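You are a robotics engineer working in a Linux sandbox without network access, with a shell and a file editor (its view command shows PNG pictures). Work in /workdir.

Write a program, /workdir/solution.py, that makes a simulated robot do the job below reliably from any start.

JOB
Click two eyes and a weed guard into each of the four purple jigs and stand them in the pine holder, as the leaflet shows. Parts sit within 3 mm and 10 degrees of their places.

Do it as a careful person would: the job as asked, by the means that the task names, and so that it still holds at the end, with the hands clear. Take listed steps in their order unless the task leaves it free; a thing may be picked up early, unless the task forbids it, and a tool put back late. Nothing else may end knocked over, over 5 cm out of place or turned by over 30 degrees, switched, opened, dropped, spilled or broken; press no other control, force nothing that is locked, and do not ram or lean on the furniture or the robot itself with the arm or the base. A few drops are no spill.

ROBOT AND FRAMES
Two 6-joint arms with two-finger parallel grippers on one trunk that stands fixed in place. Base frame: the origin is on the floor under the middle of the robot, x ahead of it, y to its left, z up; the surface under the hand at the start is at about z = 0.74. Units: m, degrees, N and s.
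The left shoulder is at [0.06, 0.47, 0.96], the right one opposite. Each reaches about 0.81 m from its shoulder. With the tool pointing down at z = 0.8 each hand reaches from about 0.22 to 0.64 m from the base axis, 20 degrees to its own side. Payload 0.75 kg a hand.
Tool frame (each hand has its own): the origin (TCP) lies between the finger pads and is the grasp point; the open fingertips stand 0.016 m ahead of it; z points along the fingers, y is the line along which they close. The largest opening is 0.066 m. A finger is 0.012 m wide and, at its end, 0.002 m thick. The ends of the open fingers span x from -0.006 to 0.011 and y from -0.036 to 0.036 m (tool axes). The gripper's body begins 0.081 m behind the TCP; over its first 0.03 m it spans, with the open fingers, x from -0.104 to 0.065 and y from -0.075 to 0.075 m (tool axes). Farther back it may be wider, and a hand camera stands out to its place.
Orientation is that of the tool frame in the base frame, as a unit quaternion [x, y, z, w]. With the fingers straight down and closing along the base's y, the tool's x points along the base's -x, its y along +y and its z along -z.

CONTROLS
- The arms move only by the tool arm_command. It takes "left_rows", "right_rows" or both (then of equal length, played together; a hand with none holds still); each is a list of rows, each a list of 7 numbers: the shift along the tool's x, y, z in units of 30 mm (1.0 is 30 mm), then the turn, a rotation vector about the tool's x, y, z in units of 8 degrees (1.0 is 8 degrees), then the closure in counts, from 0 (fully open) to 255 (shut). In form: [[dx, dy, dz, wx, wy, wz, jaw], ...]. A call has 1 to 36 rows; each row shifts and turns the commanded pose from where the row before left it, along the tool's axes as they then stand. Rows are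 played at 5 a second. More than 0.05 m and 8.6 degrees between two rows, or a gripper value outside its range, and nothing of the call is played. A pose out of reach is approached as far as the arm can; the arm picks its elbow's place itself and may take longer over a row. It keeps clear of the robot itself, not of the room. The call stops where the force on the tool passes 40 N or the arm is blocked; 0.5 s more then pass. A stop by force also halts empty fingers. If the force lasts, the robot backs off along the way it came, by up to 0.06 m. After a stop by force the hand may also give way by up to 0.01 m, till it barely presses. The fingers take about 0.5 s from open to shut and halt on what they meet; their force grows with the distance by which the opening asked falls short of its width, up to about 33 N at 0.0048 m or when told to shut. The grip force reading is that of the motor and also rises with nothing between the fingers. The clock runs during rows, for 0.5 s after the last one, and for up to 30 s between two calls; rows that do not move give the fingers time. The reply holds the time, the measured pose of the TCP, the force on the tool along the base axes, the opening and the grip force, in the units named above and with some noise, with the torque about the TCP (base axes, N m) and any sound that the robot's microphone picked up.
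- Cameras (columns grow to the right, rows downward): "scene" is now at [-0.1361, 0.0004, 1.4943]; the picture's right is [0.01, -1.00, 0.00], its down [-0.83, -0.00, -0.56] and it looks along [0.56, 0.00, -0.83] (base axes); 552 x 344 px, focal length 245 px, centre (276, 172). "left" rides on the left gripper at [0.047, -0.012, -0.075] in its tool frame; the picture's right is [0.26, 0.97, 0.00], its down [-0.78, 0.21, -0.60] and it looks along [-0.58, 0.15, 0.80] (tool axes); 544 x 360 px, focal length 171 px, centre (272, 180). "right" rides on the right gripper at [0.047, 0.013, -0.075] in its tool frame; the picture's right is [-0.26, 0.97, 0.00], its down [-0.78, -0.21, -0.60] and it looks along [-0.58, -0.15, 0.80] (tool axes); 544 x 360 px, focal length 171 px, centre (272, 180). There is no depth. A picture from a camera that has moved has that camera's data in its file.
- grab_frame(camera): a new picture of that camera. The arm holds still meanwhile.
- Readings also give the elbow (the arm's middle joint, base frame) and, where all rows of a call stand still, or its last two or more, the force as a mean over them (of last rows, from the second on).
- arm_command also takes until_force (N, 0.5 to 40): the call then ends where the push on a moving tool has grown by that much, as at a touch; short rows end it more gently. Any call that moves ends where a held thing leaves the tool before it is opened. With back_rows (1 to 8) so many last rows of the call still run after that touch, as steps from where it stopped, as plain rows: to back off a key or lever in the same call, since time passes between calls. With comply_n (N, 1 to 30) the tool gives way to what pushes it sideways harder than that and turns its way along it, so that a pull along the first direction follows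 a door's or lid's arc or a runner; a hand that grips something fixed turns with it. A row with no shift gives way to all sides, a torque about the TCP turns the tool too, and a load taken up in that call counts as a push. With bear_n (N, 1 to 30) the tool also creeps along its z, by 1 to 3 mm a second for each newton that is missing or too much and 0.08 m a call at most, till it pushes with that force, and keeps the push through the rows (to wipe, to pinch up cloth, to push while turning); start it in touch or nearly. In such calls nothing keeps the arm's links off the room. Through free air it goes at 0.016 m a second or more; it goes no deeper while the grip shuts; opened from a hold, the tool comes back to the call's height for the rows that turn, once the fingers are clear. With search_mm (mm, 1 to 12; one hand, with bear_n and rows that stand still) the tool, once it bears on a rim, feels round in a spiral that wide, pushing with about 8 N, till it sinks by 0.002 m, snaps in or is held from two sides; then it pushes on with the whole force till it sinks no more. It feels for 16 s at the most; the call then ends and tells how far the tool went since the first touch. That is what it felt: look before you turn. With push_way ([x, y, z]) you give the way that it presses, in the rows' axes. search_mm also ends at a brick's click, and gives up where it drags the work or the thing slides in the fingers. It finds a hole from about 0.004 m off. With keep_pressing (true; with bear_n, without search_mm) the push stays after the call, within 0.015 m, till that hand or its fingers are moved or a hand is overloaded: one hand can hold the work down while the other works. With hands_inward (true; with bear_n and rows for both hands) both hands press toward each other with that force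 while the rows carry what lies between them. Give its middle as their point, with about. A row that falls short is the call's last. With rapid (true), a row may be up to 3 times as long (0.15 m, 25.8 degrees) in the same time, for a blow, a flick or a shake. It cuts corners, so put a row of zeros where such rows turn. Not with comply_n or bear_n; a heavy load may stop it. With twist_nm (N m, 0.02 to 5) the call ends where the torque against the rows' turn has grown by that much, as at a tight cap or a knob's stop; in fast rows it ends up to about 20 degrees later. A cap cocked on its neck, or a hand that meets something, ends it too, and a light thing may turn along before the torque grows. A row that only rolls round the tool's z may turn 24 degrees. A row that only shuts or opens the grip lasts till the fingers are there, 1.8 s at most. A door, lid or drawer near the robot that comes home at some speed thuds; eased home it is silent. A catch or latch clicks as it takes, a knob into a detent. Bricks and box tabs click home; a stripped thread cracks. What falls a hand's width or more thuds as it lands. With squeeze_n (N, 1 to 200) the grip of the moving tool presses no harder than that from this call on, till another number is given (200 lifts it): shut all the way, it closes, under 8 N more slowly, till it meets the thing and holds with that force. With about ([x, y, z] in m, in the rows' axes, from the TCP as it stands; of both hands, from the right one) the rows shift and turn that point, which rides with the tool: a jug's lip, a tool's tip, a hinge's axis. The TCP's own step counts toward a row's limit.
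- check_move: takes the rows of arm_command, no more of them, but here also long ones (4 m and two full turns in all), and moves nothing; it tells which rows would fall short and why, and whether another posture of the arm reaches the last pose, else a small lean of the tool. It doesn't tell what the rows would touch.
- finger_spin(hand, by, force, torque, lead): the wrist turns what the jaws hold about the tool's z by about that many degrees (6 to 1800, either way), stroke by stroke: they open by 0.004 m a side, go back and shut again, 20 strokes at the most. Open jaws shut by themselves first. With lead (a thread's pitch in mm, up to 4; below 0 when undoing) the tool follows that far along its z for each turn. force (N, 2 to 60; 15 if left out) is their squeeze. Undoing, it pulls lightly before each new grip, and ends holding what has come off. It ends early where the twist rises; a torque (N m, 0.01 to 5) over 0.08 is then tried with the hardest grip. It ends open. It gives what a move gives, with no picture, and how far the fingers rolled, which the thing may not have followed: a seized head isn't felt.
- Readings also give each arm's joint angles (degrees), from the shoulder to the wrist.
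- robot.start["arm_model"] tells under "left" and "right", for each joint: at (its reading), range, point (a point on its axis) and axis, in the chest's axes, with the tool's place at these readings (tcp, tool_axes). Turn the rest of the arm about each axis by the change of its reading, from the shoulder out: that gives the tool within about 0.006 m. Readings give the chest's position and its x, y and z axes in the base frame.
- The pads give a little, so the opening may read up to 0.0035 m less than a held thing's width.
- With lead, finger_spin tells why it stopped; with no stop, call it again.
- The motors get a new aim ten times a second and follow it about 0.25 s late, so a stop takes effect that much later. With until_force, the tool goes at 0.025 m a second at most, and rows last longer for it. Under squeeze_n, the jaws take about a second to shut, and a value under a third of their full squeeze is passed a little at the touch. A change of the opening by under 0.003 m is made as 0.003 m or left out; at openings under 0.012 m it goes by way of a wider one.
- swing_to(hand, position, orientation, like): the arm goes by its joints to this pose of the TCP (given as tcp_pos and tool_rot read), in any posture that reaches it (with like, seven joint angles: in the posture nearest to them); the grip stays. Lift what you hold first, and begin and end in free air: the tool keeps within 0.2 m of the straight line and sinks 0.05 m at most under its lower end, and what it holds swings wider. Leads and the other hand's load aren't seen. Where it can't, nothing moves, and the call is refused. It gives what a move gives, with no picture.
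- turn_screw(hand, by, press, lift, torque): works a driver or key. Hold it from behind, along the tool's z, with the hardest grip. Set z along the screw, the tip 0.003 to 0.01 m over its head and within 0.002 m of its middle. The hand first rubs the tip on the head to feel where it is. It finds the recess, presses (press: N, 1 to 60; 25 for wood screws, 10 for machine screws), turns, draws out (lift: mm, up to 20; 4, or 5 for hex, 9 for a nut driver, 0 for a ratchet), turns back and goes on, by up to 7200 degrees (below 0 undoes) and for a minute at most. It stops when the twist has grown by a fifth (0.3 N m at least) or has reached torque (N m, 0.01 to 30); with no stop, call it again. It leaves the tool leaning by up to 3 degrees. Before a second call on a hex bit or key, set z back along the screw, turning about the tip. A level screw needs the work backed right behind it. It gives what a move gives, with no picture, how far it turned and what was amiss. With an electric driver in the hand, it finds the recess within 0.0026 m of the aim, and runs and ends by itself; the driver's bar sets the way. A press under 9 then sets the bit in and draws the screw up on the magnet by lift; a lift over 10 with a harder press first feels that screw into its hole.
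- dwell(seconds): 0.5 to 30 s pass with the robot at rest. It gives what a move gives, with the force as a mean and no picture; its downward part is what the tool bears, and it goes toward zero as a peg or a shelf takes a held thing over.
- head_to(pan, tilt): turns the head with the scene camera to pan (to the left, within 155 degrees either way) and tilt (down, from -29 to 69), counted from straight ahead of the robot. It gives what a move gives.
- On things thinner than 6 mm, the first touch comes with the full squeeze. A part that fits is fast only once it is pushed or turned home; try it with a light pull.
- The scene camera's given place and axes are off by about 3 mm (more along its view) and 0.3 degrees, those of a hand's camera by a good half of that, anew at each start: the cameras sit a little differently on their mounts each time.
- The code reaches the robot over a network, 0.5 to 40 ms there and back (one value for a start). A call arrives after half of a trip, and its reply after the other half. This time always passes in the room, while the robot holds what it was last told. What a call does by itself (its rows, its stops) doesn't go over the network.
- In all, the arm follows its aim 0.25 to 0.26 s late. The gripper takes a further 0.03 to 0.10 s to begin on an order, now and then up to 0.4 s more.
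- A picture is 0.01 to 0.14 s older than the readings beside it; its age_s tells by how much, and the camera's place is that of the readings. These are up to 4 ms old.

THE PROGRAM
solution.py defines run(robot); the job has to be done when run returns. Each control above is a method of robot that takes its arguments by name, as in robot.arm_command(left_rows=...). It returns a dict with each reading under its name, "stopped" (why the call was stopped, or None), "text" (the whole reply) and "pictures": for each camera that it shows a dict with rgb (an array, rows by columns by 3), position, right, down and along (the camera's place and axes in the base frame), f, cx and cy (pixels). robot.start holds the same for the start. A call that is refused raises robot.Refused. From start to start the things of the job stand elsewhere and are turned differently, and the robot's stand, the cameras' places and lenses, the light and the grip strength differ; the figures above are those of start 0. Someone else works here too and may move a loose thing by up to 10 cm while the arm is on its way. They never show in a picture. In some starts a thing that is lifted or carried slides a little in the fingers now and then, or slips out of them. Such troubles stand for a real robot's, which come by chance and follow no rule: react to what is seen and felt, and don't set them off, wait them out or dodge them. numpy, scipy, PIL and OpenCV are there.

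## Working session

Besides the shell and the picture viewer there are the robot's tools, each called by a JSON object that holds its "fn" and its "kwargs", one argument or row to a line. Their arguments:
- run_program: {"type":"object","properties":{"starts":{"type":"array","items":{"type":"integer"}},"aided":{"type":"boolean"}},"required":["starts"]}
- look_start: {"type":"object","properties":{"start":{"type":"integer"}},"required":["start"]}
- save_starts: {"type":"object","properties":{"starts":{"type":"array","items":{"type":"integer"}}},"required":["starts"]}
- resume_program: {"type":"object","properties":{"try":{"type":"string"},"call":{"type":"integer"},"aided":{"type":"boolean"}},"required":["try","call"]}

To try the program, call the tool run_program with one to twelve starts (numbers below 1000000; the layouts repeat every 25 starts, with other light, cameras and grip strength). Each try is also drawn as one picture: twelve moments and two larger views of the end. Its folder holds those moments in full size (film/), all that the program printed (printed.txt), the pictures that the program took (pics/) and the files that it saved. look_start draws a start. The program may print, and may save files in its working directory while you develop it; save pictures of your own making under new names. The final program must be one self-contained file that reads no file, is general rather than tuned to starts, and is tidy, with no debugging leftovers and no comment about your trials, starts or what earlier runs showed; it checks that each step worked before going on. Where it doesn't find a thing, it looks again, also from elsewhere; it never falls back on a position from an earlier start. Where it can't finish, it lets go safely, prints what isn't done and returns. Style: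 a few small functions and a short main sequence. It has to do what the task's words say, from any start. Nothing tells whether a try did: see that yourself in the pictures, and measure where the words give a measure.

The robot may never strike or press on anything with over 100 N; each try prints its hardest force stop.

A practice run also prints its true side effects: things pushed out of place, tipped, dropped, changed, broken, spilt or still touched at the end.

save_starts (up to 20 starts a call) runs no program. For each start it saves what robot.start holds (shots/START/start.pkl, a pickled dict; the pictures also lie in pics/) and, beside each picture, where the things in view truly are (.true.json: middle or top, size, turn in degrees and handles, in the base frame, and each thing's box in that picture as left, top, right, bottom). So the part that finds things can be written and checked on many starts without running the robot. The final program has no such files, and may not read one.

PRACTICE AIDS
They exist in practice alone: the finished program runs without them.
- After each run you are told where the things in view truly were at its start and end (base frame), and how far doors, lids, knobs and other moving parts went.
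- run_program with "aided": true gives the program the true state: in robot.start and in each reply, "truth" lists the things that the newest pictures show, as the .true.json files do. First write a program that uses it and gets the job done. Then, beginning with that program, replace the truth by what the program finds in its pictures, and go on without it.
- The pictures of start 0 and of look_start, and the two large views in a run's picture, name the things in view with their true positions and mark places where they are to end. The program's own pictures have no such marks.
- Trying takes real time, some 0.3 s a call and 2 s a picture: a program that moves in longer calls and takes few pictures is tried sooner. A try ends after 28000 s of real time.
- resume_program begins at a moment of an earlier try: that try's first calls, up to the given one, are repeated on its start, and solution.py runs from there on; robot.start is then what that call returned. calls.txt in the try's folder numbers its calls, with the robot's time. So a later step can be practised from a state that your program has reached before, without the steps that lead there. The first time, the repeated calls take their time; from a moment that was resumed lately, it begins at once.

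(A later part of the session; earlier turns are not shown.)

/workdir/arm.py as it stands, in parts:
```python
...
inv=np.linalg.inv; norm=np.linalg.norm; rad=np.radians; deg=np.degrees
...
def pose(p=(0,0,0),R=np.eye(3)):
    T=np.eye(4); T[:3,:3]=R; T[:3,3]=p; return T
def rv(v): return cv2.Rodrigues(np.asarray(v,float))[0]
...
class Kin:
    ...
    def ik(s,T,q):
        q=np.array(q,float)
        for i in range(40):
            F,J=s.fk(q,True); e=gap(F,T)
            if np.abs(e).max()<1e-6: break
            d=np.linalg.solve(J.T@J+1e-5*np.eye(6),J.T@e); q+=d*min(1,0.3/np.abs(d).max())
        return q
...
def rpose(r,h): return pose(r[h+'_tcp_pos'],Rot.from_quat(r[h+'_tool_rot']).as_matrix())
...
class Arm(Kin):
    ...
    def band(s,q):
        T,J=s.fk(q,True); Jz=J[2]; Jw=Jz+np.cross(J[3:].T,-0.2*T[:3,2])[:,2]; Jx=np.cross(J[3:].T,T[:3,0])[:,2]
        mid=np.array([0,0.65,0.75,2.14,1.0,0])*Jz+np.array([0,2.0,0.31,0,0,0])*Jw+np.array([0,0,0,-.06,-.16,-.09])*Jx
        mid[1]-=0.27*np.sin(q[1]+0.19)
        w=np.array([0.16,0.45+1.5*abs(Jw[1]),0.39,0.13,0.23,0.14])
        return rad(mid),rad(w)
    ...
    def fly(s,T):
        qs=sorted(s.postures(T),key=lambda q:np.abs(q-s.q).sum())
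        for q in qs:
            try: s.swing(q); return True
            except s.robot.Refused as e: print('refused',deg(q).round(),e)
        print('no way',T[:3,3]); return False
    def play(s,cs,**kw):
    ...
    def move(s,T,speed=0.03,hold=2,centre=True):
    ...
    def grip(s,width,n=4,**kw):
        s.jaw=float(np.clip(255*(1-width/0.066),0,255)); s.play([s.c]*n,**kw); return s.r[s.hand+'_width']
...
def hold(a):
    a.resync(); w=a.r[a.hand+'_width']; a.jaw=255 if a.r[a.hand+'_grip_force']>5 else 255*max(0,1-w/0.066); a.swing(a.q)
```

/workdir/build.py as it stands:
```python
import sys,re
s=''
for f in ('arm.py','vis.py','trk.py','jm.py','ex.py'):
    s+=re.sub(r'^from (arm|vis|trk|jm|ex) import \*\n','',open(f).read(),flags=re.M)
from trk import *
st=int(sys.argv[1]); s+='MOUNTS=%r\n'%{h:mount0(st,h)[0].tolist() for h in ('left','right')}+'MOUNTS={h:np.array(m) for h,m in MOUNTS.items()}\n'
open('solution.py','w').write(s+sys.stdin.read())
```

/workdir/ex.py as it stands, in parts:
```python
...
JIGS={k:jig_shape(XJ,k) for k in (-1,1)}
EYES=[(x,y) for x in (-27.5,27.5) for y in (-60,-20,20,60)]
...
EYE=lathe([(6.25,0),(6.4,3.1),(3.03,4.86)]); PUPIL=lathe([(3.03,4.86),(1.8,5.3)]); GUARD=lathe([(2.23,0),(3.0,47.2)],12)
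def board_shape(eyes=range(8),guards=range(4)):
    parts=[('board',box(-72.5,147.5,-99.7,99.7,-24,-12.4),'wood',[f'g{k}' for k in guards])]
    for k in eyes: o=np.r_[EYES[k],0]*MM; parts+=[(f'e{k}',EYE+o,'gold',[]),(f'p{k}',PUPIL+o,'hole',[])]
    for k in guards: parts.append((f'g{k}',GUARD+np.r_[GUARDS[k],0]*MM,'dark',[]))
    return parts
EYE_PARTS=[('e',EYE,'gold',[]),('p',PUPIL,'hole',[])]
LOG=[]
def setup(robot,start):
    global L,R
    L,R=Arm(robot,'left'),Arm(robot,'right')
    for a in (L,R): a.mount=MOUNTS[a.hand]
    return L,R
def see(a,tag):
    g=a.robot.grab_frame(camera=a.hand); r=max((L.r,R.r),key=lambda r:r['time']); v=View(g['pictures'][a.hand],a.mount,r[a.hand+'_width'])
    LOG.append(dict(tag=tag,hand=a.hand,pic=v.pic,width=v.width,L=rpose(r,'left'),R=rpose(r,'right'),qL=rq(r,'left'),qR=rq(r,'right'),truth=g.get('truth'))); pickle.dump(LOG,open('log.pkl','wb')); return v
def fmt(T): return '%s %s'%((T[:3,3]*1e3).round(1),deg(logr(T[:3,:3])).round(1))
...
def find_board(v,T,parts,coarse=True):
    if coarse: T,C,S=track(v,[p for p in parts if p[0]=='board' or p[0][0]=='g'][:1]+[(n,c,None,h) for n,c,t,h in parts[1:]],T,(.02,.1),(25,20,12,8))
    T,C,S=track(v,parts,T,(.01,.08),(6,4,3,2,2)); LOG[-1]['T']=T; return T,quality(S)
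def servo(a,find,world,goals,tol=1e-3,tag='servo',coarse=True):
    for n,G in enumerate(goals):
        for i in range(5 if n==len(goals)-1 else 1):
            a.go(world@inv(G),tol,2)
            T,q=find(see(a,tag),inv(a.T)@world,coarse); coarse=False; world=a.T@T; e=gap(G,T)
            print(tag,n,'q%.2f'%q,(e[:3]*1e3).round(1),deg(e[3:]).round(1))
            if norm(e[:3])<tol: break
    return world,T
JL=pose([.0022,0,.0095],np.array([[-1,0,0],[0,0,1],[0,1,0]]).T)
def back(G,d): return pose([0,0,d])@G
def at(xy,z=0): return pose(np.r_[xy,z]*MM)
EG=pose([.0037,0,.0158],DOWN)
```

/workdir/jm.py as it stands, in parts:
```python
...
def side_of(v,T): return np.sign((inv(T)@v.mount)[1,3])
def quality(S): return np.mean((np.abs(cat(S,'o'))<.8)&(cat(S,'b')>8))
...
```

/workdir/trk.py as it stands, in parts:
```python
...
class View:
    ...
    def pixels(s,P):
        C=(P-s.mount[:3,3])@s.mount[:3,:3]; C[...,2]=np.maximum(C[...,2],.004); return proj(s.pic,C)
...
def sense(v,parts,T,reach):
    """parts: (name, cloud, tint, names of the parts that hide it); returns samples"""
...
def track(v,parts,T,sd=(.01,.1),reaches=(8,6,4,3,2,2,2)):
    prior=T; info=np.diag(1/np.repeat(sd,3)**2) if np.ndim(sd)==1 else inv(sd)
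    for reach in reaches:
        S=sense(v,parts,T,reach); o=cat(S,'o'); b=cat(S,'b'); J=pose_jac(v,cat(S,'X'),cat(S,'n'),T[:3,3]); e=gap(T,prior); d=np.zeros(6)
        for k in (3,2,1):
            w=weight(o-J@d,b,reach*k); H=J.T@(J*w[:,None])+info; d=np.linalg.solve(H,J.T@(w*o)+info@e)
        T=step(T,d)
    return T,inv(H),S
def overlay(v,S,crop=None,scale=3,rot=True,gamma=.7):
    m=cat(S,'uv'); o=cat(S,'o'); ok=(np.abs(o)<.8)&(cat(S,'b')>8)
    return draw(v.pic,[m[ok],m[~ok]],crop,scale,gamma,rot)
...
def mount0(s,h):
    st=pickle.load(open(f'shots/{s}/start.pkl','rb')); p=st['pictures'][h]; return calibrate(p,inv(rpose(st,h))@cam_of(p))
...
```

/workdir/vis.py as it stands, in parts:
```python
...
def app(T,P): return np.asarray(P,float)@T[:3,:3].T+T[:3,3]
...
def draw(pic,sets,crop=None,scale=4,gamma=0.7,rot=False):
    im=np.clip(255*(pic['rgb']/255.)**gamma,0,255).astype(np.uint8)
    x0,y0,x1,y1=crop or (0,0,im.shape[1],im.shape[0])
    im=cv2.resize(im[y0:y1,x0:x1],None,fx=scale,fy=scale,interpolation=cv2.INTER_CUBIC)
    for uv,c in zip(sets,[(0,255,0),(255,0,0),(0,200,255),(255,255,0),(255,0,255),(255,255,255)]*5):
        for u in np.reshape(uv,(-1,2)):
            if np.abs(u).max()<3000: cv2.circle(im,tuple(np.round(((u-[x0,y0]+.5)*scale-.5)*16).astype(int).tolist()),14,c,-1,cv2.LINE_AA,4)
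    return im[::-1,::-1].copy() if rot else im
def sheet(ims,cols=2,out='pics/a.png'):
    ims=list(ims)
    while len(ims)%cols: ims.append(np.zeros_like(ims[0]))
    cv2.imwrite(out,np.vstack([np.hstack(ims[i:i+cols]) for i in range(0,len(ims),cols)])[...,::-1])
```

{"fn": "run_program", "kwargs": {
  "starts": [0]
}}

```text
start 0: the program ran to its end; ended at 68 s after 57 calls; force stops 0; side effects: wj jig1 is still touched; picture: runs/019_start0/film.png
truly, at the start (base frame, m): pine jig holder middle [0.471, -0.002, 0.756], turned -11.0 degrees; musky jig middle [0.408, 0.306, 0.764], turned -68.0 degrees; musky jig middle [0.45, 0.317, 0.764], turned -73.0 degrees; musky jig middle [0.495, 0.339, 0.764], turned -66.0 degrees; musky jig middle [0.537, 0.349, 0.764], turned -71.0 degrees; stem eye middle [0.425, -0.233, 0.763], turned -78.0 degrees; stem eye middle [0.479, -0.221, 0.763], turned -78.0 degrees; stem eye middle [0.434, -0.272, 0.763], turned -78.0 degrees; stem eye middle [0.488, -0.26, 0.763], turned -78.0 degrees; long weed guard middle [0.556, -0.244, 0.785], turned -78.0 degrees; stem eye middle [0.442, -0.311, 0.763], turned -78.0 degrees; stem eye middle [0.496, -0.3, 0.763], turned -78.0 degrees; long weed guard middle [0.565, -0.287, 0.785], turned -78.0 degrees; stem eye middle [0.451, -0.35, 0.763], turned -78.0 degrees; stem eye middle [0.505, -0.339, 0.763], turned -78.0 degrees; long weed guard middle [0.574, -0.33, 0.785], turned -78.0 degrees
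truly, at the end (base frame, m): pine jig holder middle [0.471, -0.002, 0.756], turned -11.0 degrees; musky jig middle [0.336, -0.016, 0.902], turned 22.0 degrees; musky jig middle [0.45, 0.317, 0.764], turned -73.0 degrees; musky jig middle [0.495, 0.339, 0.764], turned -66.0 degrees; musky jig middle [0.537, 0.349, 0.764], turned -71.0 degrees; long weed guard middle [0.556, -0.244, 0.785], turned -78.0 degrees; long weed guard middle [0.565, -0.287, 0.785], turned -78.0 degrees; long weed guard middle [0.574, -0.33, 0.785], turned -78.0 degrees; eye and guard board middle [0.502, -0.278, 0.752], turned -78.0 degrees; jig board middle [0.464, 0.328, 0.747], turned -70.0 degrees; jig leaflet middle [0.758, 0.078, 0.873], turned -90.0 degrees
jig 0 q1.00 [-0.5 -3.  -0.6] [ 1.3 -1.2 -4.5]
jig 1 q0.97 [ 0.8 -0.2 -0.9] [ 0.2  0.  -0.1]
jig 2 q0.94 [-1.1 -0.2  1. ] [-0.2 -0.2 -0. ]
jig 3 q0.88 [-0.1  2.5 -1.3] [-1.  -0.3  0.2]
jig 3 q0.87 [ 0.   1.1 -1.7] [ 0.5 -0.3 -0.1]
jig 3 q0.91 [-0.3 -0.5  0. ] [0.  0.1 0. ]
0.0223 32.7
held 0.9230769230769231 [ 0.4  0.3 -0.2] [-0.2  0.1 -0. ]
held 0.945054945054945 [-0.1 -0.6 -0.4] [-0.4 -0.1  0.2]
[array([ 42.,  34., 108., 125.,  65.,  30.]), array([  42.,   34.,  108.,  -55.,  -65., -150.])] [ 21.   7. 113.   2.  60. -43.]
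held 0.8709677419354839 [-0.7 -0.9 -0.1] [0.  0.2 0.2]
[array([ 30.,  28., 122., 116.,  75.,  27.]), array([  30.,   28.,  122.,  -64.,  -75., -153.])] [27.  8. 88.  0. 85. 27.]
(0, 0, 0) 0 0.7619047619047619 [ 8.  14.5  2.8] [ 7.4  3.9 -1. ] [ 34.  30. 118. 120.  72.  28.]
(0, 0, 1) 20 0.7731958762886598 [ 3.1 14.7  4.7] [ 6.3  4.1 -2.2] [ 36.  17. 115.  99.  50.  51.]
(0, 0, 1) -20 0.8230088495575221 [ 9.6 12.2  3.5] [ 7.5  3.6 -0.2] [ 36.  46. 112. 130.  96.  18.]
(0, 0, 1) -40 0.7321428571428571 [9.2 9.5 5. ] [8.3 2.8 0.4] [ 41.  61.  98. 141. 115.  17.]
(1, 0, 0) 20 0.8584905660377359 [11.5 19.4  6.3] [7.  2.8 0.5] [ 46.  24. 131. 154.  67.  10.]
(1, 0, 0) -20 0.7745098039215687 [3.4 9.4 2.9] [ 8.2  4.1 -2.7] [29. 39. 97. 96. 83. 44.]
(1, 0, 0) 40 0.8173076923076923 [12.5 24.2  6.1] [17.3  2.3  1.1] [ 62.  23. 133. 192.  66.  -6.]
(1, 0, 1) 30 0.8902439024390244 [ 7.3 24.2  3.6] [14.6  5.9  0.9] [ 57.   5. 124. 179.  11. -10.]
no (1, 0, -1) 30
(1, 0, -1) 45 0.4166666666666667 [-54.2   4.7 -37.6] [-48.2  -2.4   4. ] [ 65.  60. 123. 207. 120.  12.]
```

```bash
cd /workdir; cat > sh.py <<'E'
from ex import *
import glob,sys
def load(run=None):
    d=sorted(glob.glob('runs/%s*'%(run or '')))[-1]; st=int(d.split('start')[1]); M={h:mount0(st%25,h)[0] for h in ('left','right')}
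    l=pickle.load(open(d+'/log.pkl','rb'))
    for e in l: e['v']=View(e['pic'],M[e['hand']],e['width'])
    return l
def around(e,w=120,h=160,P=None):
    c=e['v'].pixels(np.array([[0,0,.03]]) if 'T' not in e else app(e['T'],[P or [.02,0,0]]))[0]; x0=int(np.clip(c[0]-w/2,0,544-w)); y0=int(np.clip(c[1]-h/2,0,360-h)); return x0,y0,x0+w,y0+h
def jov(e,scale=3,**k): return overlay(e['v'],sense(e['v'],JIGS[side_of(e['v'],e['T'])],e['T'],2),around(e,**k),scale)
E
python -c "
from sh import *
l=load()
sheet([jov(e) for e in l[7:]],4)"
```

```text
Traceback (most recent call last):
  File "<string>", line 4, in <module>
    sheet([jov(e) for e in l[7:]],4)
           ~~~^^^
  File "/workdir/sh.py", line 10, in jov
    def jov(e,scale=3,**k): return overlay(e['v'],sense(e['v'],JIGS[side_of(e['v'],e['T'])],e['T'],2),around(e,**k),scale)
                                                                                   ~^^^^^
KeyError: 'T'
```

View /workdir/pics/a.png

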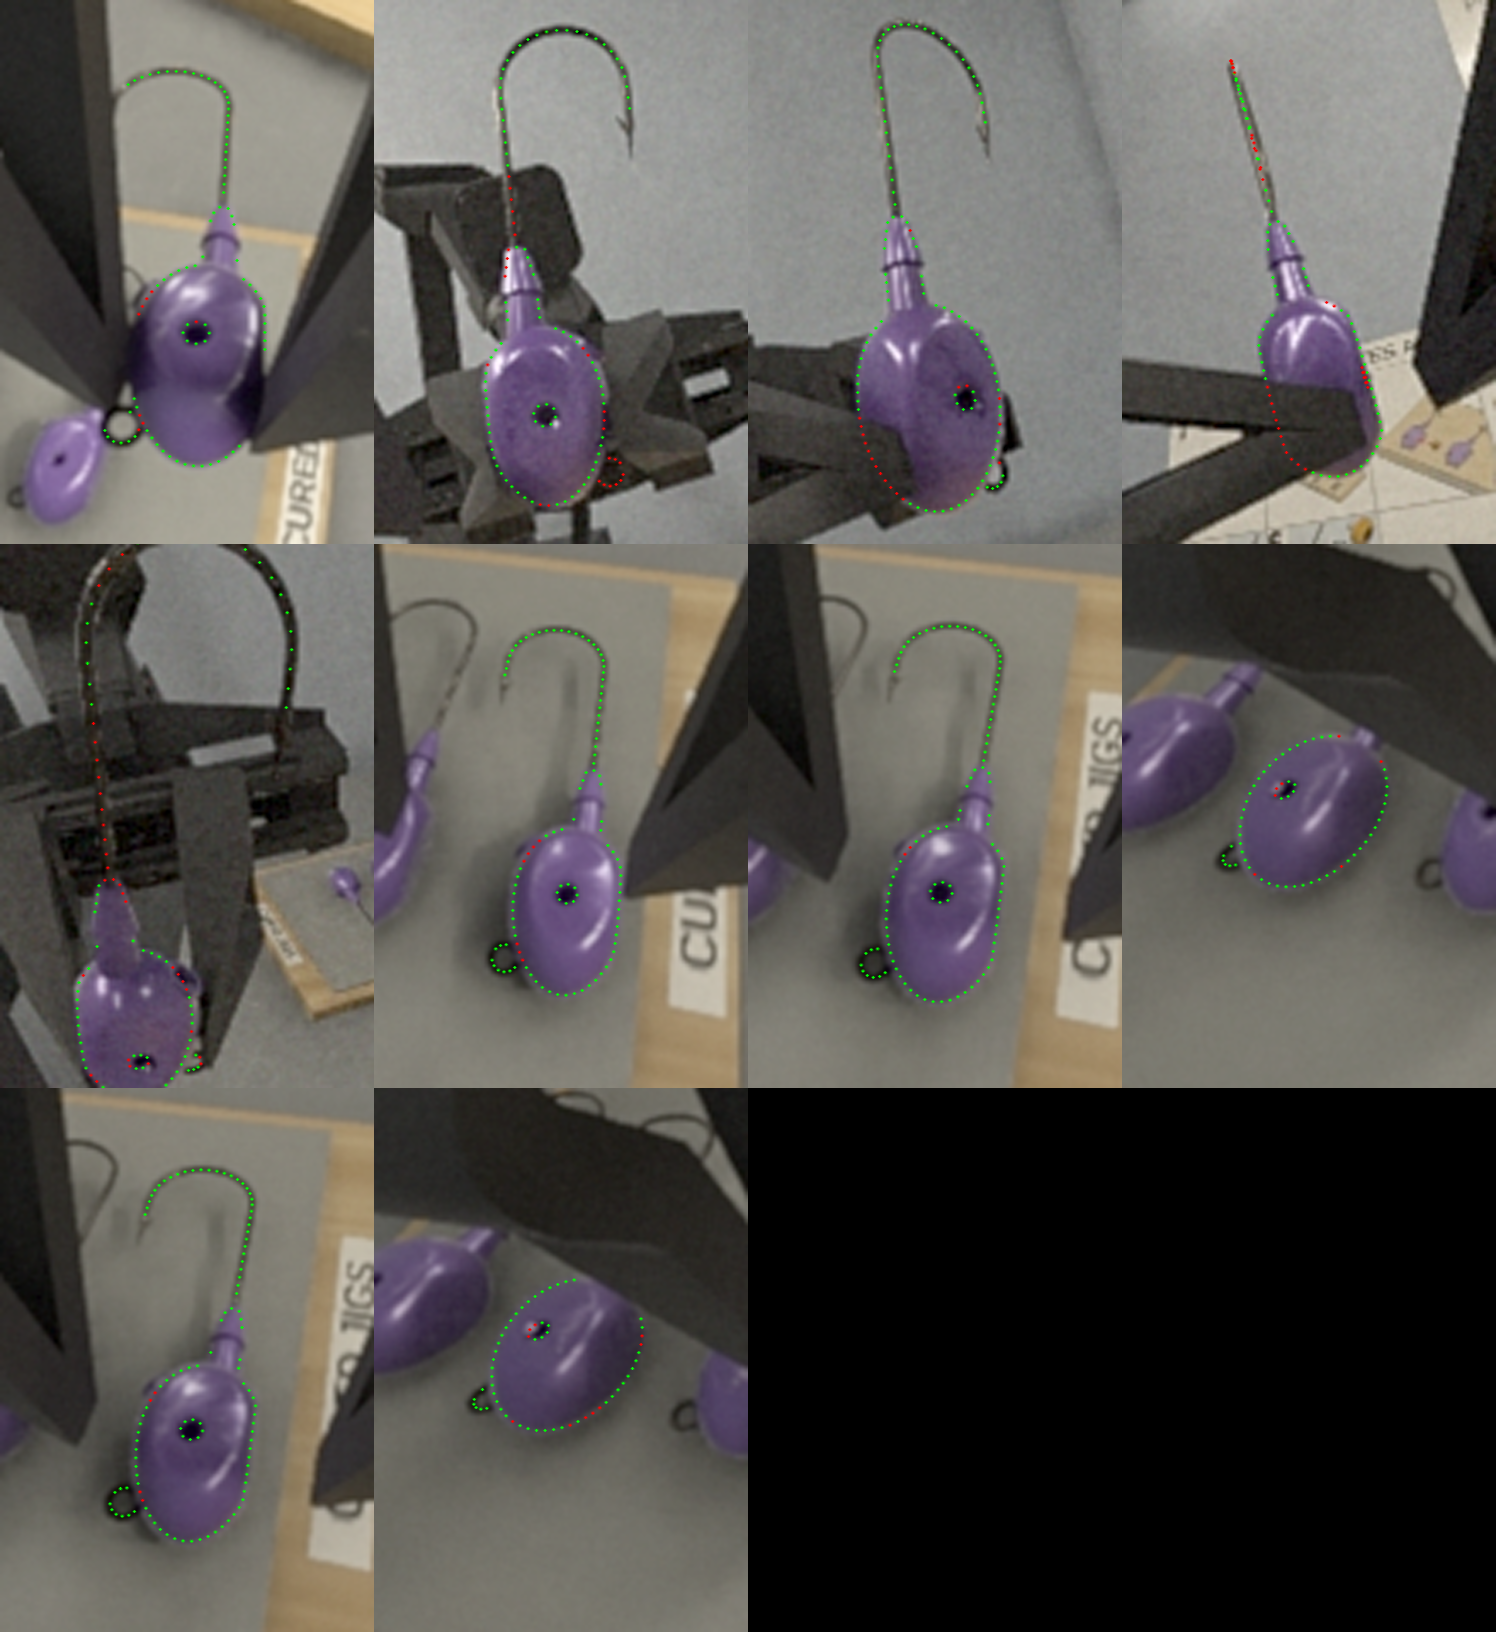

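```bash
cd /workdir; python -c "
from sh import *
l=load()
sheet([jov(e) for e in l[8:-1]],5)"
```

```text
(no output)
```

View /workdir/pics/a.png

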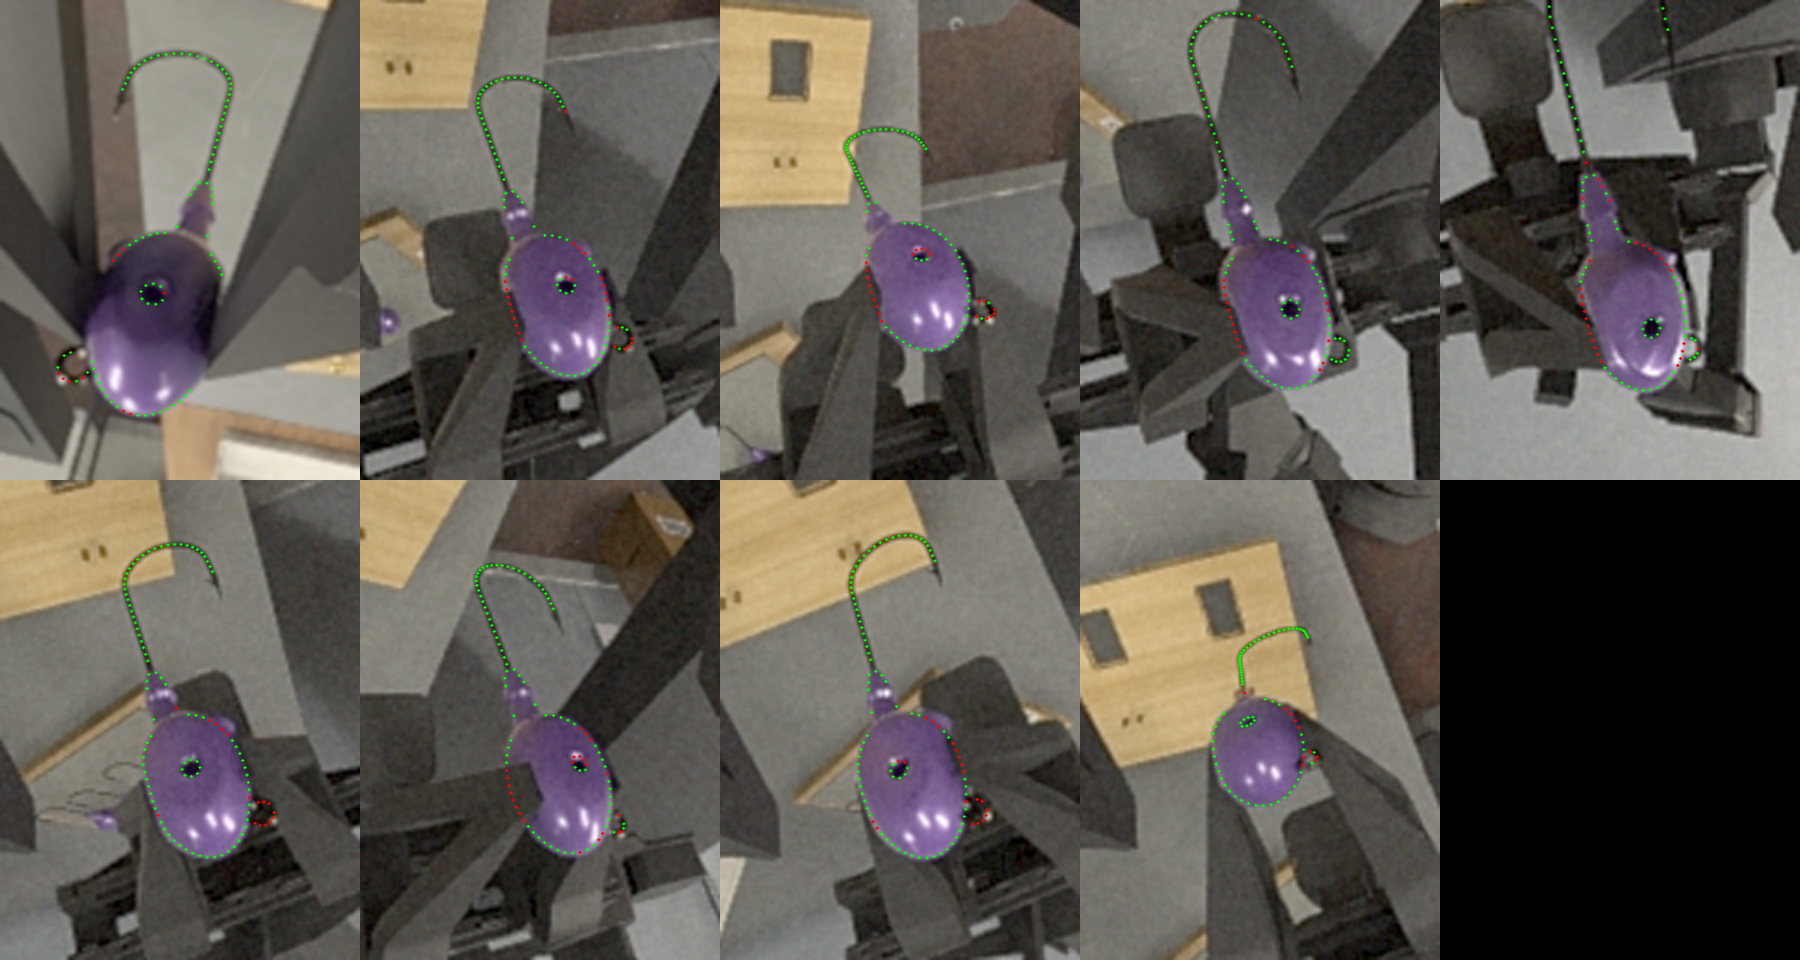

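```bash
cd /workdir; grep -n "swing\|grab" runs/019_start0/calls.txt | tr '\n' ';'; cat >> ex.py <<'E'
GR=pose([.0037,0,.0158+.0094],np.array([[-1,0,0],[0,0,-1],[0,-1,0]]).T)
def find_eye(v,T,sd=(.002,.1)):
    T,C,S=track(v,EYE_PARTS,T,sd,(4,3,2,2)); LOG[-1]['E']=T; return T,quality(S)
def note(r): 
    t=r['text']; return (r['stopped'],[x for x in t.split('\n') if not x.startswith(('left_','right_','chest','time','head'))])
E
cat > exp2.py <<'E'
def run(robot):
    L,R=setup(robot,0); hold(L)
    B=pose([0.465,-0.286,0.764],rv([0,0,rad(12)])); parts=board_shape()
    G=EG@inv(at(EYES[0]))
    R.fly(B@inv(back(G,.08))); R.grip(.024)
    B,T=servo(R,lambda v,T,c:find_board(v,T,parts,c),B,[back(G,d) for d in (.04,.012,0.0005)],tol=.7e-3,tag='eye')
    E=T@at(EYES[0]); print('eye',fmt(inv(EG)@E),fmt(inv(EG)@find_eye(see(R,'eye'),E)[0]))
    print(R.grip(0),R.r['right_grip_force'],note(R.r))
    v=see(R,'eye'); T,q=find_board(v,T,parts,False); print('shut',fmt(inv(EG)@T@at(EYES[0])),fmt(inv(EG)@find_eye(v,E)[0]))
    R.move(R.T@pose([0,0,-.012]),speed=.004); print(R.r['right_width'],note(R.r))
    E,q=find_eye(see(R,'eye'),E); print('lift',q,fmt(inv(EG)@E))
    R.move(R.T@pose([0,0,-.12]))
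    E,q=find_eye(see(R,'eye'),E); print('lift',q,fmt(inv(EG)@E))
    Jw=L.T@JL@pose([.008,.0145,.003],rv(rad([7.4,3.9,-1])))
    R.fly(Jw@inv(back(GR,.07)))
    E,q=find_eye(see(R,'eye'),E); print('meet',q,fmt(inv(EG)@E))
    G=E@inv(EG)@GR; G=pose(G[:3,3],GR[:3,:3])
    Jw,T=servo(R,find_jig,Jw,[back(G,d) for d in (.04,.025,.016,.010)],tol=.7e-3,tag='in')
    see(L,'L'); see(R,'end')
E
python build.py 0 < exp2.py
```

```text
1:1 2.0 s swing_to;5:5 6.5 s grab_frame;8:8 9.4 s grab_frame;11:11 12.2 s grab_frame;14:14 15.0 s grab_frame;17:17 17.7 s grab_frame;20:20 20.5 s grab_frame;22:22 22.1 s grab_frame;24:24 24.3 s grab_frame;25:25 28.1 s swing_to;28:28 30.9 s grab_frame;29:29 34.0 s swing_to;31:31 35.5 s grab_frame;33:33 37.7 s grab_frame;35:35 40.4 s grab_frame;37:37 42.5 s grab_frame;40:40 46.8 s grab_frame;42:42 49.5 s grab_frame;47:47 55.7 s grab_frame;52:52 62.4 s grab_frame;57:57 68.3 s grab_frame;
```

{"fn": "resume_program", "kwargs": {
  "try": "019_start0",
  "call": 27
}}

```text
start 0: the program ran to its end; ended at 80 s after 55 calls; force stops 0; side effects: wj jig1 is still touched; wj eye a4 is still touched; picture: runs/020_start0/film.png
truly, at the start (base frame, m): pine jig holder middle [0.471, -0.002, 0.756], turned -11.0 degrees; musky jig middle [0.408, 0.306, 0.764], turned -68.0 degrees; musky jig middle [0.45, 0.317, 0.764], turned -73.0 degrees; musky jig middle [0.495, 0.339, 0.764], turned -66.0 degrees; musky jig middle [0.537, 0.349, 0.764], turned -71.0 degrees; stem eye middle [0.425, -0.233, 0.763], turned -78.0 degrees; stem eye middle [0.479, -0.221, 0.763], turned -78.0 degrees; stem eye middle [0.434, -0.272, 0.763], turned -78.0 degrees; stem eye middle [0.488, -0.26, 0.763], turned -78.0 degrees; long weed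 guard middle [0.556, -0.244, 0.785], turned -78.0 degrees; stem eye middle [0.442, -0.311, 0.763], turned -78.0 degrees; stem eye middle [0.496, -0.3, 0.763], turned -78.0 degrees; long weed guard middle [0.565, -0.287, 0.785], turned -78.0 degrees; stem eye middle [0.451, -0.35, 0.763], turned -78.0 degrees; stem eye middle [0.505, -0.339, 0.763], turned -78.0 degrees; long weed guard middle [0.574, -0.33, 0.785], turned -78.0 degrees
truly, at the end (base frame, m): pine jig holder middle [0.471, -0.002, 0.756], turned -11.0 degrees; musky jig middle [0.337, -0.016, 0.902], turned 21.0 degrees; musky jig middle [0.45, 0.317, 0.764], turned -73.0 degrees; musky jig middle [0.495, 0.339, 0.764], turned -66.0 degrees; musky jig middle [0.537, 0.349, 0.764], turned -71.0 degrees; long weed guard middle [0.555, -0.245, 0.785], turned -78.0 degrees; long weed guard middle [0.564, -0.288, 0.785], turned -78.0 degrees; stem eye middle [0.341, -0.038, 0.936], turned 177.0 degrees; long weed guard middle [0.573, -0.331, 0.785], turned -78.0 degrees; eye and guard board middle [0.501, -0.279, 0.752], turned -78.0 degrees; jig board middle [0.464, 0.328, 0.747], turned -70.0 degrees; jig leaflet middle [0.758, 0.078, 0.873], turned -90.0 degrees
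eye 0 q0.95 [-2.4  4.4 -4.6] [-2.7 -2.2  0. ]
eye 1 q0.93 [ 0.8 -2.3 -1. ] [ 0.3 -0.1  0.2]
eye 2 q0.94 [ 1.3 -1.   0.1] [0.1 0.3 0. ]
eye 2 q0.92 [ 2.1 -0.9  1.4] [0.2 0.3 0. ]
eye 2 q0.96 [1.2 1.2 0.1] [-0.1  0.4 -0. ]
eye 2 q0.95 [-0.9 -0.1  0.1] [ 0.  -0.2 -0.1]
eye 2 q0.96 [ 0.7  0.4 -0.3] [-0.1  0.   0. ]
eye [-0.7  0.4 -0.2] [ 0.1  0.  -0. ] [-0.3  0.1 -1.7] [-1.   0.7  0.2]
0.0115 33.1 (None, ["right joints allow a turn about the tool's z of: [170.0, -170.0]"])
shut [-0.9  0.2 -0.3] [0.1 0.1 0. ] [-1.1  0.2 -0.1] [1.8 0.7 0.8]
0.0115 (None, ["right joints allow a turn about the tool's z of: [170.0, -170.0]"])
lift 0.9230769230769231 [-1.   0.1 -0.2] [ 0.3  1.2 -0.6]
lift 0.9615384615384616 [-1.   0.1 -0.2] [ 0.8  0.5 -1.1]
meet 1.0 [-0.6 -0.3 -1.4] [-2.1  1.6 -2.1]
in 0 q0.81 [-1.   0.1 -0.8] [ 1.8 -0.8 -0.1]
in 1 q0.75 [ 2.9 -0.5  0.4] [-2.3 -0.1 -0.2]
in 2 q0.77 [-1.  -0.4 -2.7] [0.1 0.7 0.6]
in 3 q0.81 [-0.8 -2.4  1.6] [ 1.  -0.3 -0.2]
in 3 q0.79 [ 0.3 -0.2 -1.6] [-0.3  0.8  0.2]
in 3 q0.79 [-0.4 -0.4  0.6] [-0.4 -0.3 -0.1]
in 3 q0.76 [ 1.3 -0.4  1.5] [ 0.2 -1.  -0.3]
in 3 q0.74 [ 1.5  0.8 -0.9] [ 0.1  1.2 -0.3]
```

```bash
cd /workdir; python -c "
from sh import *
l=load()
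print([e['tag'] for e in l])
ims=[overlay(e['v'],sense(e['v'],EYE_PARTS,e['E'],2),(232,110,312,190),4.5) for e in l if 'E' in e]
ims=[np.vstack([m,np.zeros((120,360,3),np.uint8)]) for m in ims]
ims+=[jov(e,4,w=90,h=120,P=[.008,0,0]) for e in l if e['tag']=='in'][:4]+[draw(l[-2]['pic'],[],(220,110,310,230),4,.7,True)]
sheet(ims,5)"; tail -4 runs/020_start0/calls.txt
```

```text
['eye', 'eye', 'eye', 'eye', 'eye', 'eye', 'eye', 'eye', 'eye', 'eye', 'eye', 'eye', 'in', 'in', 'in', 'in', 'in', 'in', 'in', 'in', 'L', 'end']
79 80.3 s arm_command
80 80.3 s grab_frame
81 80.4 s grab_frame
82 80.4 s grab_frame
```

View /workdir/pics/a.png

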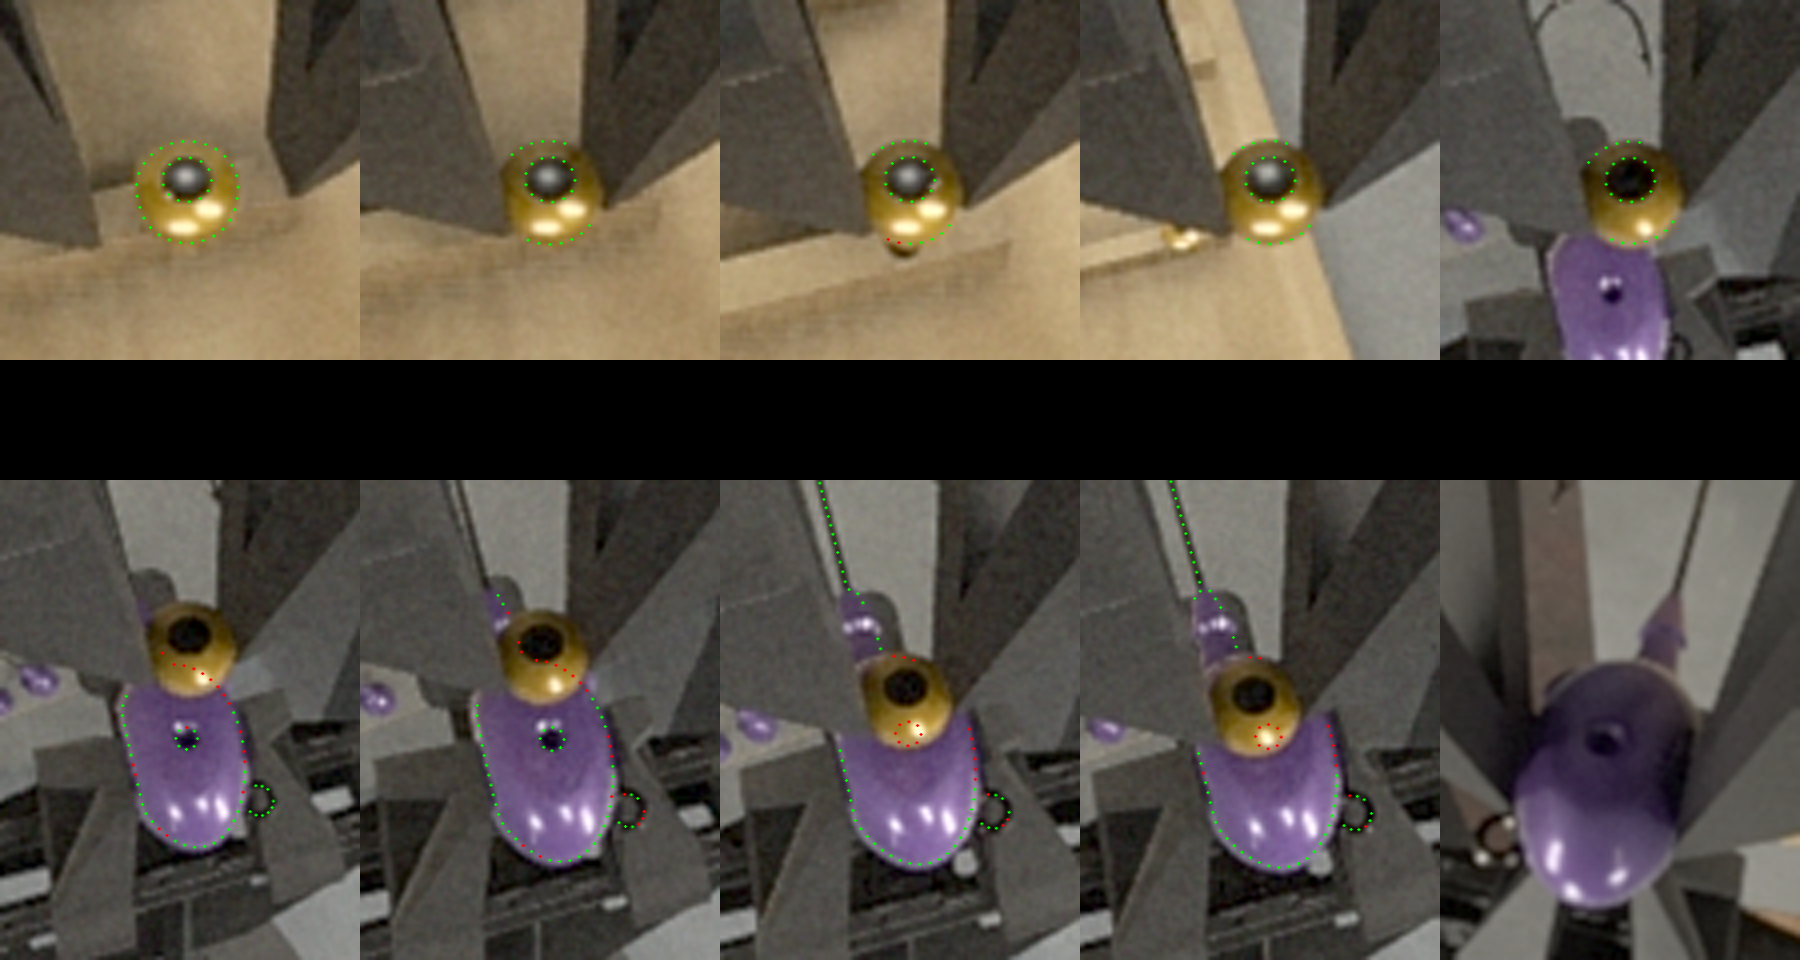

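```bash
cd /workdir; cat >> ex.py <<'E'
def find_jig2(v,T,E,sd=(.003,.03)):
    parts=[(n,c,t,h+['eye']) for n,c,t,h in JIGS[side_of(v,T)]]+[('eye',app(inv(T)@E,EYE),None,[])]
    T,C,S=track(v,parts,T,sd,(6,5,4,3,2,2)); LOG[-1]['T']=T; return T,quality(S)
def sounds(r): return [x for x in r['text'].split('\n') if not x.startswith(('left','right','chest','time','head'))]
E
python - <<'E'
from sh import *
l=load('020'); T=l[-3]['T']; E=[e['E'] for e in l if 'E' in e][-2]
open('st.py','w').write('T0=np.array(%r)\nE0=np.array(%r)\n'%(T.tolist(),E.tolist()))
E
cat > exp3.py <<'E'
def run(robot):
    L,R=setup(robot,0); hold(L); hold(R); E=E0; T=T0; G=pose((E@inv(EG)@GR)[:3,3],GR[:3,:3])
    def find(v,T,c): return find_jig2(v,T,E)
    Jw,T=servo(R,find,R.T@T,[back(G,.008)],tol=.7e-3,tag='in')
    A=R.T; L0=L.T; data=[]
    for i in range(1,26):
        q=R.ik(A@pose([0,0,.002*i]),R.q); mid,w=R.band(q); d=R.ik(A@pose([0,0,.01]),R.q)-R.ik(A,R.q)
        R.play([q+mid+w*np.sign(d)*(np.abs(d)>1e-3)]*3); r=R.r
        v=see(R,'push'); E,qe=find_eye(v,E); T,qj=find_jig2(v,T,E)
        print(i,'R',(inv(A)@rpose(r,'right'))[:3,3]*1e3,'L',(inv(L0)@rpose(r,'left'))[:3,3]*1e3,'rel',fmt(inv(GR)@T),'eye',fmt(inv(EG)@E),'F',r['right_ft_force'],r['left_ft_force'],sounds(r),r['stopped'] or '')
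        data.append((R.c,L.c,{k:x for k,x in r.items() if k!='pictures'})); pickle.dump(data,open('data.pkl','wb'))
        if r['stopped'] or 'click' in r['text']: break
    print(r['text']); see(L,'L'); see(R,'end')
E
cat st.py exp3.py | python build.py 0
```

```text
(no output)
```

{"fn": "resume_program", "kwargs": {
  "try": "020_start0",
  "call": 79
}}

```text
start 0: the program ran to its end; ended at 117 s after 60 calls; force stops 1, the hardest at 40 N; side effects: wj jig1 is still touched; wj eye a4 is still touched; picture: runs/021_start0/film.png
truly, at the start (base frame, m): pine jig holder middle [0.471, -0.002, 0.756], turned -11.0 degrees; musky jig middle [0.408, 0.306, 0.764], turned -68.0 degrees; musky jig middle [0.45, 0.317, 0.764], turned -73.0 degrees; musky jig middle [0.495, 0.339, 0.764], turned -66.0 degrees; musky jig middle [0.537, 0.349, 0.764], turned -71.0 degrees; stem eye middle [0.425, -0.233, 0.763], turned -78.0 degrees; stem eye middle [0.479, -0.221, 0.763], turned -78.0 degrees; stem eye middle [0.434, -0.272, 0.763], turned -78.0 degrees; stem eye middle [0.488, -0.26, 0.763], turned -78.0 degrees; long weed guard middle [0.556, -0.244, 0.785], turned -78.0 degrees; stem eye middle [0.442, -0.311, 0.763], turned -78.0 degrees; stem eye middle [0.496, -0.3, 0.763], turned -78.0 degrees; long weed guard middle [0.565, -0.287, 0.785], turned -78.0 degrees; stem eye middle [0.451, -0.35, 0.763], turned -78.0 degrees; stem eye middle [0.505, -0.339, 0.763], turned -78.0 degrees; long weed guard middle [0.574, -0.33, 0.785], turned -78.0 degrees
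truly, at the end (base frame, m): pine jig holder middle [0.471, -0.002, 0.756], turned -11.0 degrees; musky jig middle [0.365, 0.007, 0.898], turned 36.0 degrees; musky jig middle [0.45, 0.317, 0.764], turned -73.0 degrees; musky jig middle [0.495, 0.339, 0.764], turned -66.0 degrees; musky jig middle [0.537, 0.349, 0.764], turned -71.0 degrees; long weed guard middle [0.545, -0.202, 0.785], turned -78.0 degrees; long weed guard middle [0.555, -0.245, 0.785], turned -78.0 degrees; long weed guard middle [0.564, -0.288, 0.785], turned -78.0 degrees; stem eye middle [0.37, -0.004, 0.932], turned 176.0 degrees; long weed guard middle [0.573, -0.331, 0.785], turned -78.0 degrees; eye and guard board middle [0.501, -0.279, 0.752], turned -78.0 degrees; jig board middle [0.464, 0.328, 0.747], turned -70.0 degrees; jig leaflet middle [0.758, 0.078, 0.873], turned -90.0 degrees
  2.4 -6.2] F [-9.1, -30.4, 4.8] [3.4, 23.3, -1.7] [] 
21 R [-3.98 18.34 30.  ] L [ -2.65 -22.06 -16.75] rel [-1.4  1.6  0.2] [-3.2  0.8  0.4] eye [-1.4  0.   0.7] [-1.2  0.9 -5.3] F [-8.2, -33.1, 5.6] [3.9, 24.0, -1.6] [] 
22 R [-4.46 19.31 30.83] L [ -2.86 -22.95 -17.35] rel [-1.2  0.5  0.4] [-3.7  0.8  1.1] eye [-1.  -0.1 -0. ] [-1.6  1.  -4.7] F [-8.8, -34.6, 5.6] [3.2, 24.8, -2.6] [] 
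23 R [-4.81 21.03 32.88] L [ -3.06 -24.85 -18.56] rel [-1.8  1.5  0.3] [-3.7  0.8 -0.8] eye [-0.9  0.  -0.1] [-0.6  0.9 -6.1] F [-8.8, -34.4, 6.0] [4.3, 26.0, -1.2] [] 
24 R [-5.18 21.89 33.8 ] L [ -3.16 -25.65 -19.56] rel [-2.1  2.4  0.3] [-3.3  0.7 -1.9] eye [-1.   0.   0.4] [-0.9  0.2 -5.2] F [-7.7, -35.4, 4.0] [4.0, 27.0, -1.3] [] 
STOPPED stopped in row 3 (right hand): the force on the tool passed its limit at 40 N (the readings are from after the stop); the commanded pose is now the measured one
25 R [-5.74 22.67 34.51] L [ -3.67 -26.84 -20.36] rel [-2.   1.7  0.4] [-3.7  0.8 -2.3] eye [-1.1 -0.1  0.4] [-3.   1.5 -6. ] F [0.6, 0.0, -1.3] [-0.4, 0.4, -0.8] ['stops so far: 1, the hardest at 40 N', 'stopped in row 3 (right hand): the force on the tool passed its limit at 40 N (the readings are from after the stop); the commanded pose is now the measured one'] stopped in row 3 (right hand): the force on the tool passed its limit at 40 N (the readings are from after the stop); the commanded pose is now the measured one
time: 117.3
left_tcp_pos: [0.3862, 0.0206, 0.9366]
left_tool_rot: [0.517, -0.486, 0.512, 0.484]
left_ft_force: [-0.4, 0.4, -0.8]
left_mean force: [3.9, 28.19, -1.97]
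left_moment: [-0.05, 0.03, -0.04]
left_width: 0.0223
left_grip_force: 32.6
left_joint angles: [38.5, 34.1, 0.0, 108.0, 125.2, 65.5, 30.2]
left_elbow: [0.2302, 0.335, 1.1749]
right_tcp_pos: [0.3786, -0.0284, 0.9245]
right_tool_rot: [0.528, 0.465, 0.559, -0.439]
right_ft_force: [0.6, 0.0, -1.3]
right_mean force: [-9.26, -38.77, 5.45]
right_moment: [0.13, 0.02, 0.08]
right_width: 0.0115
right_grip_force: 33.0
right_joint angles: [41.0, 33.5, 0.0, 114.6, 137.1, 66.2, 17.8]
right_elbow: [0.2219, -0.329, 1.1769]
right joints allow a turn about the tool's z of: [150.0, -190.0]
chest position: [-0.0, -0.0001, 0.96]
chest axes: [[1.0, 0.0, 0.0], [0.0, 1.0, 0.0], [0.0, 0.0, 1.0]]
head pan, tilt: [0.3, 56.1]
stops so far: 1, the hardest at 40 N
stopped in row 3 (right hand): the force on the tool passed its limit at 40 N (the readings are from after the stop); the commanded pose is now the measured one
```

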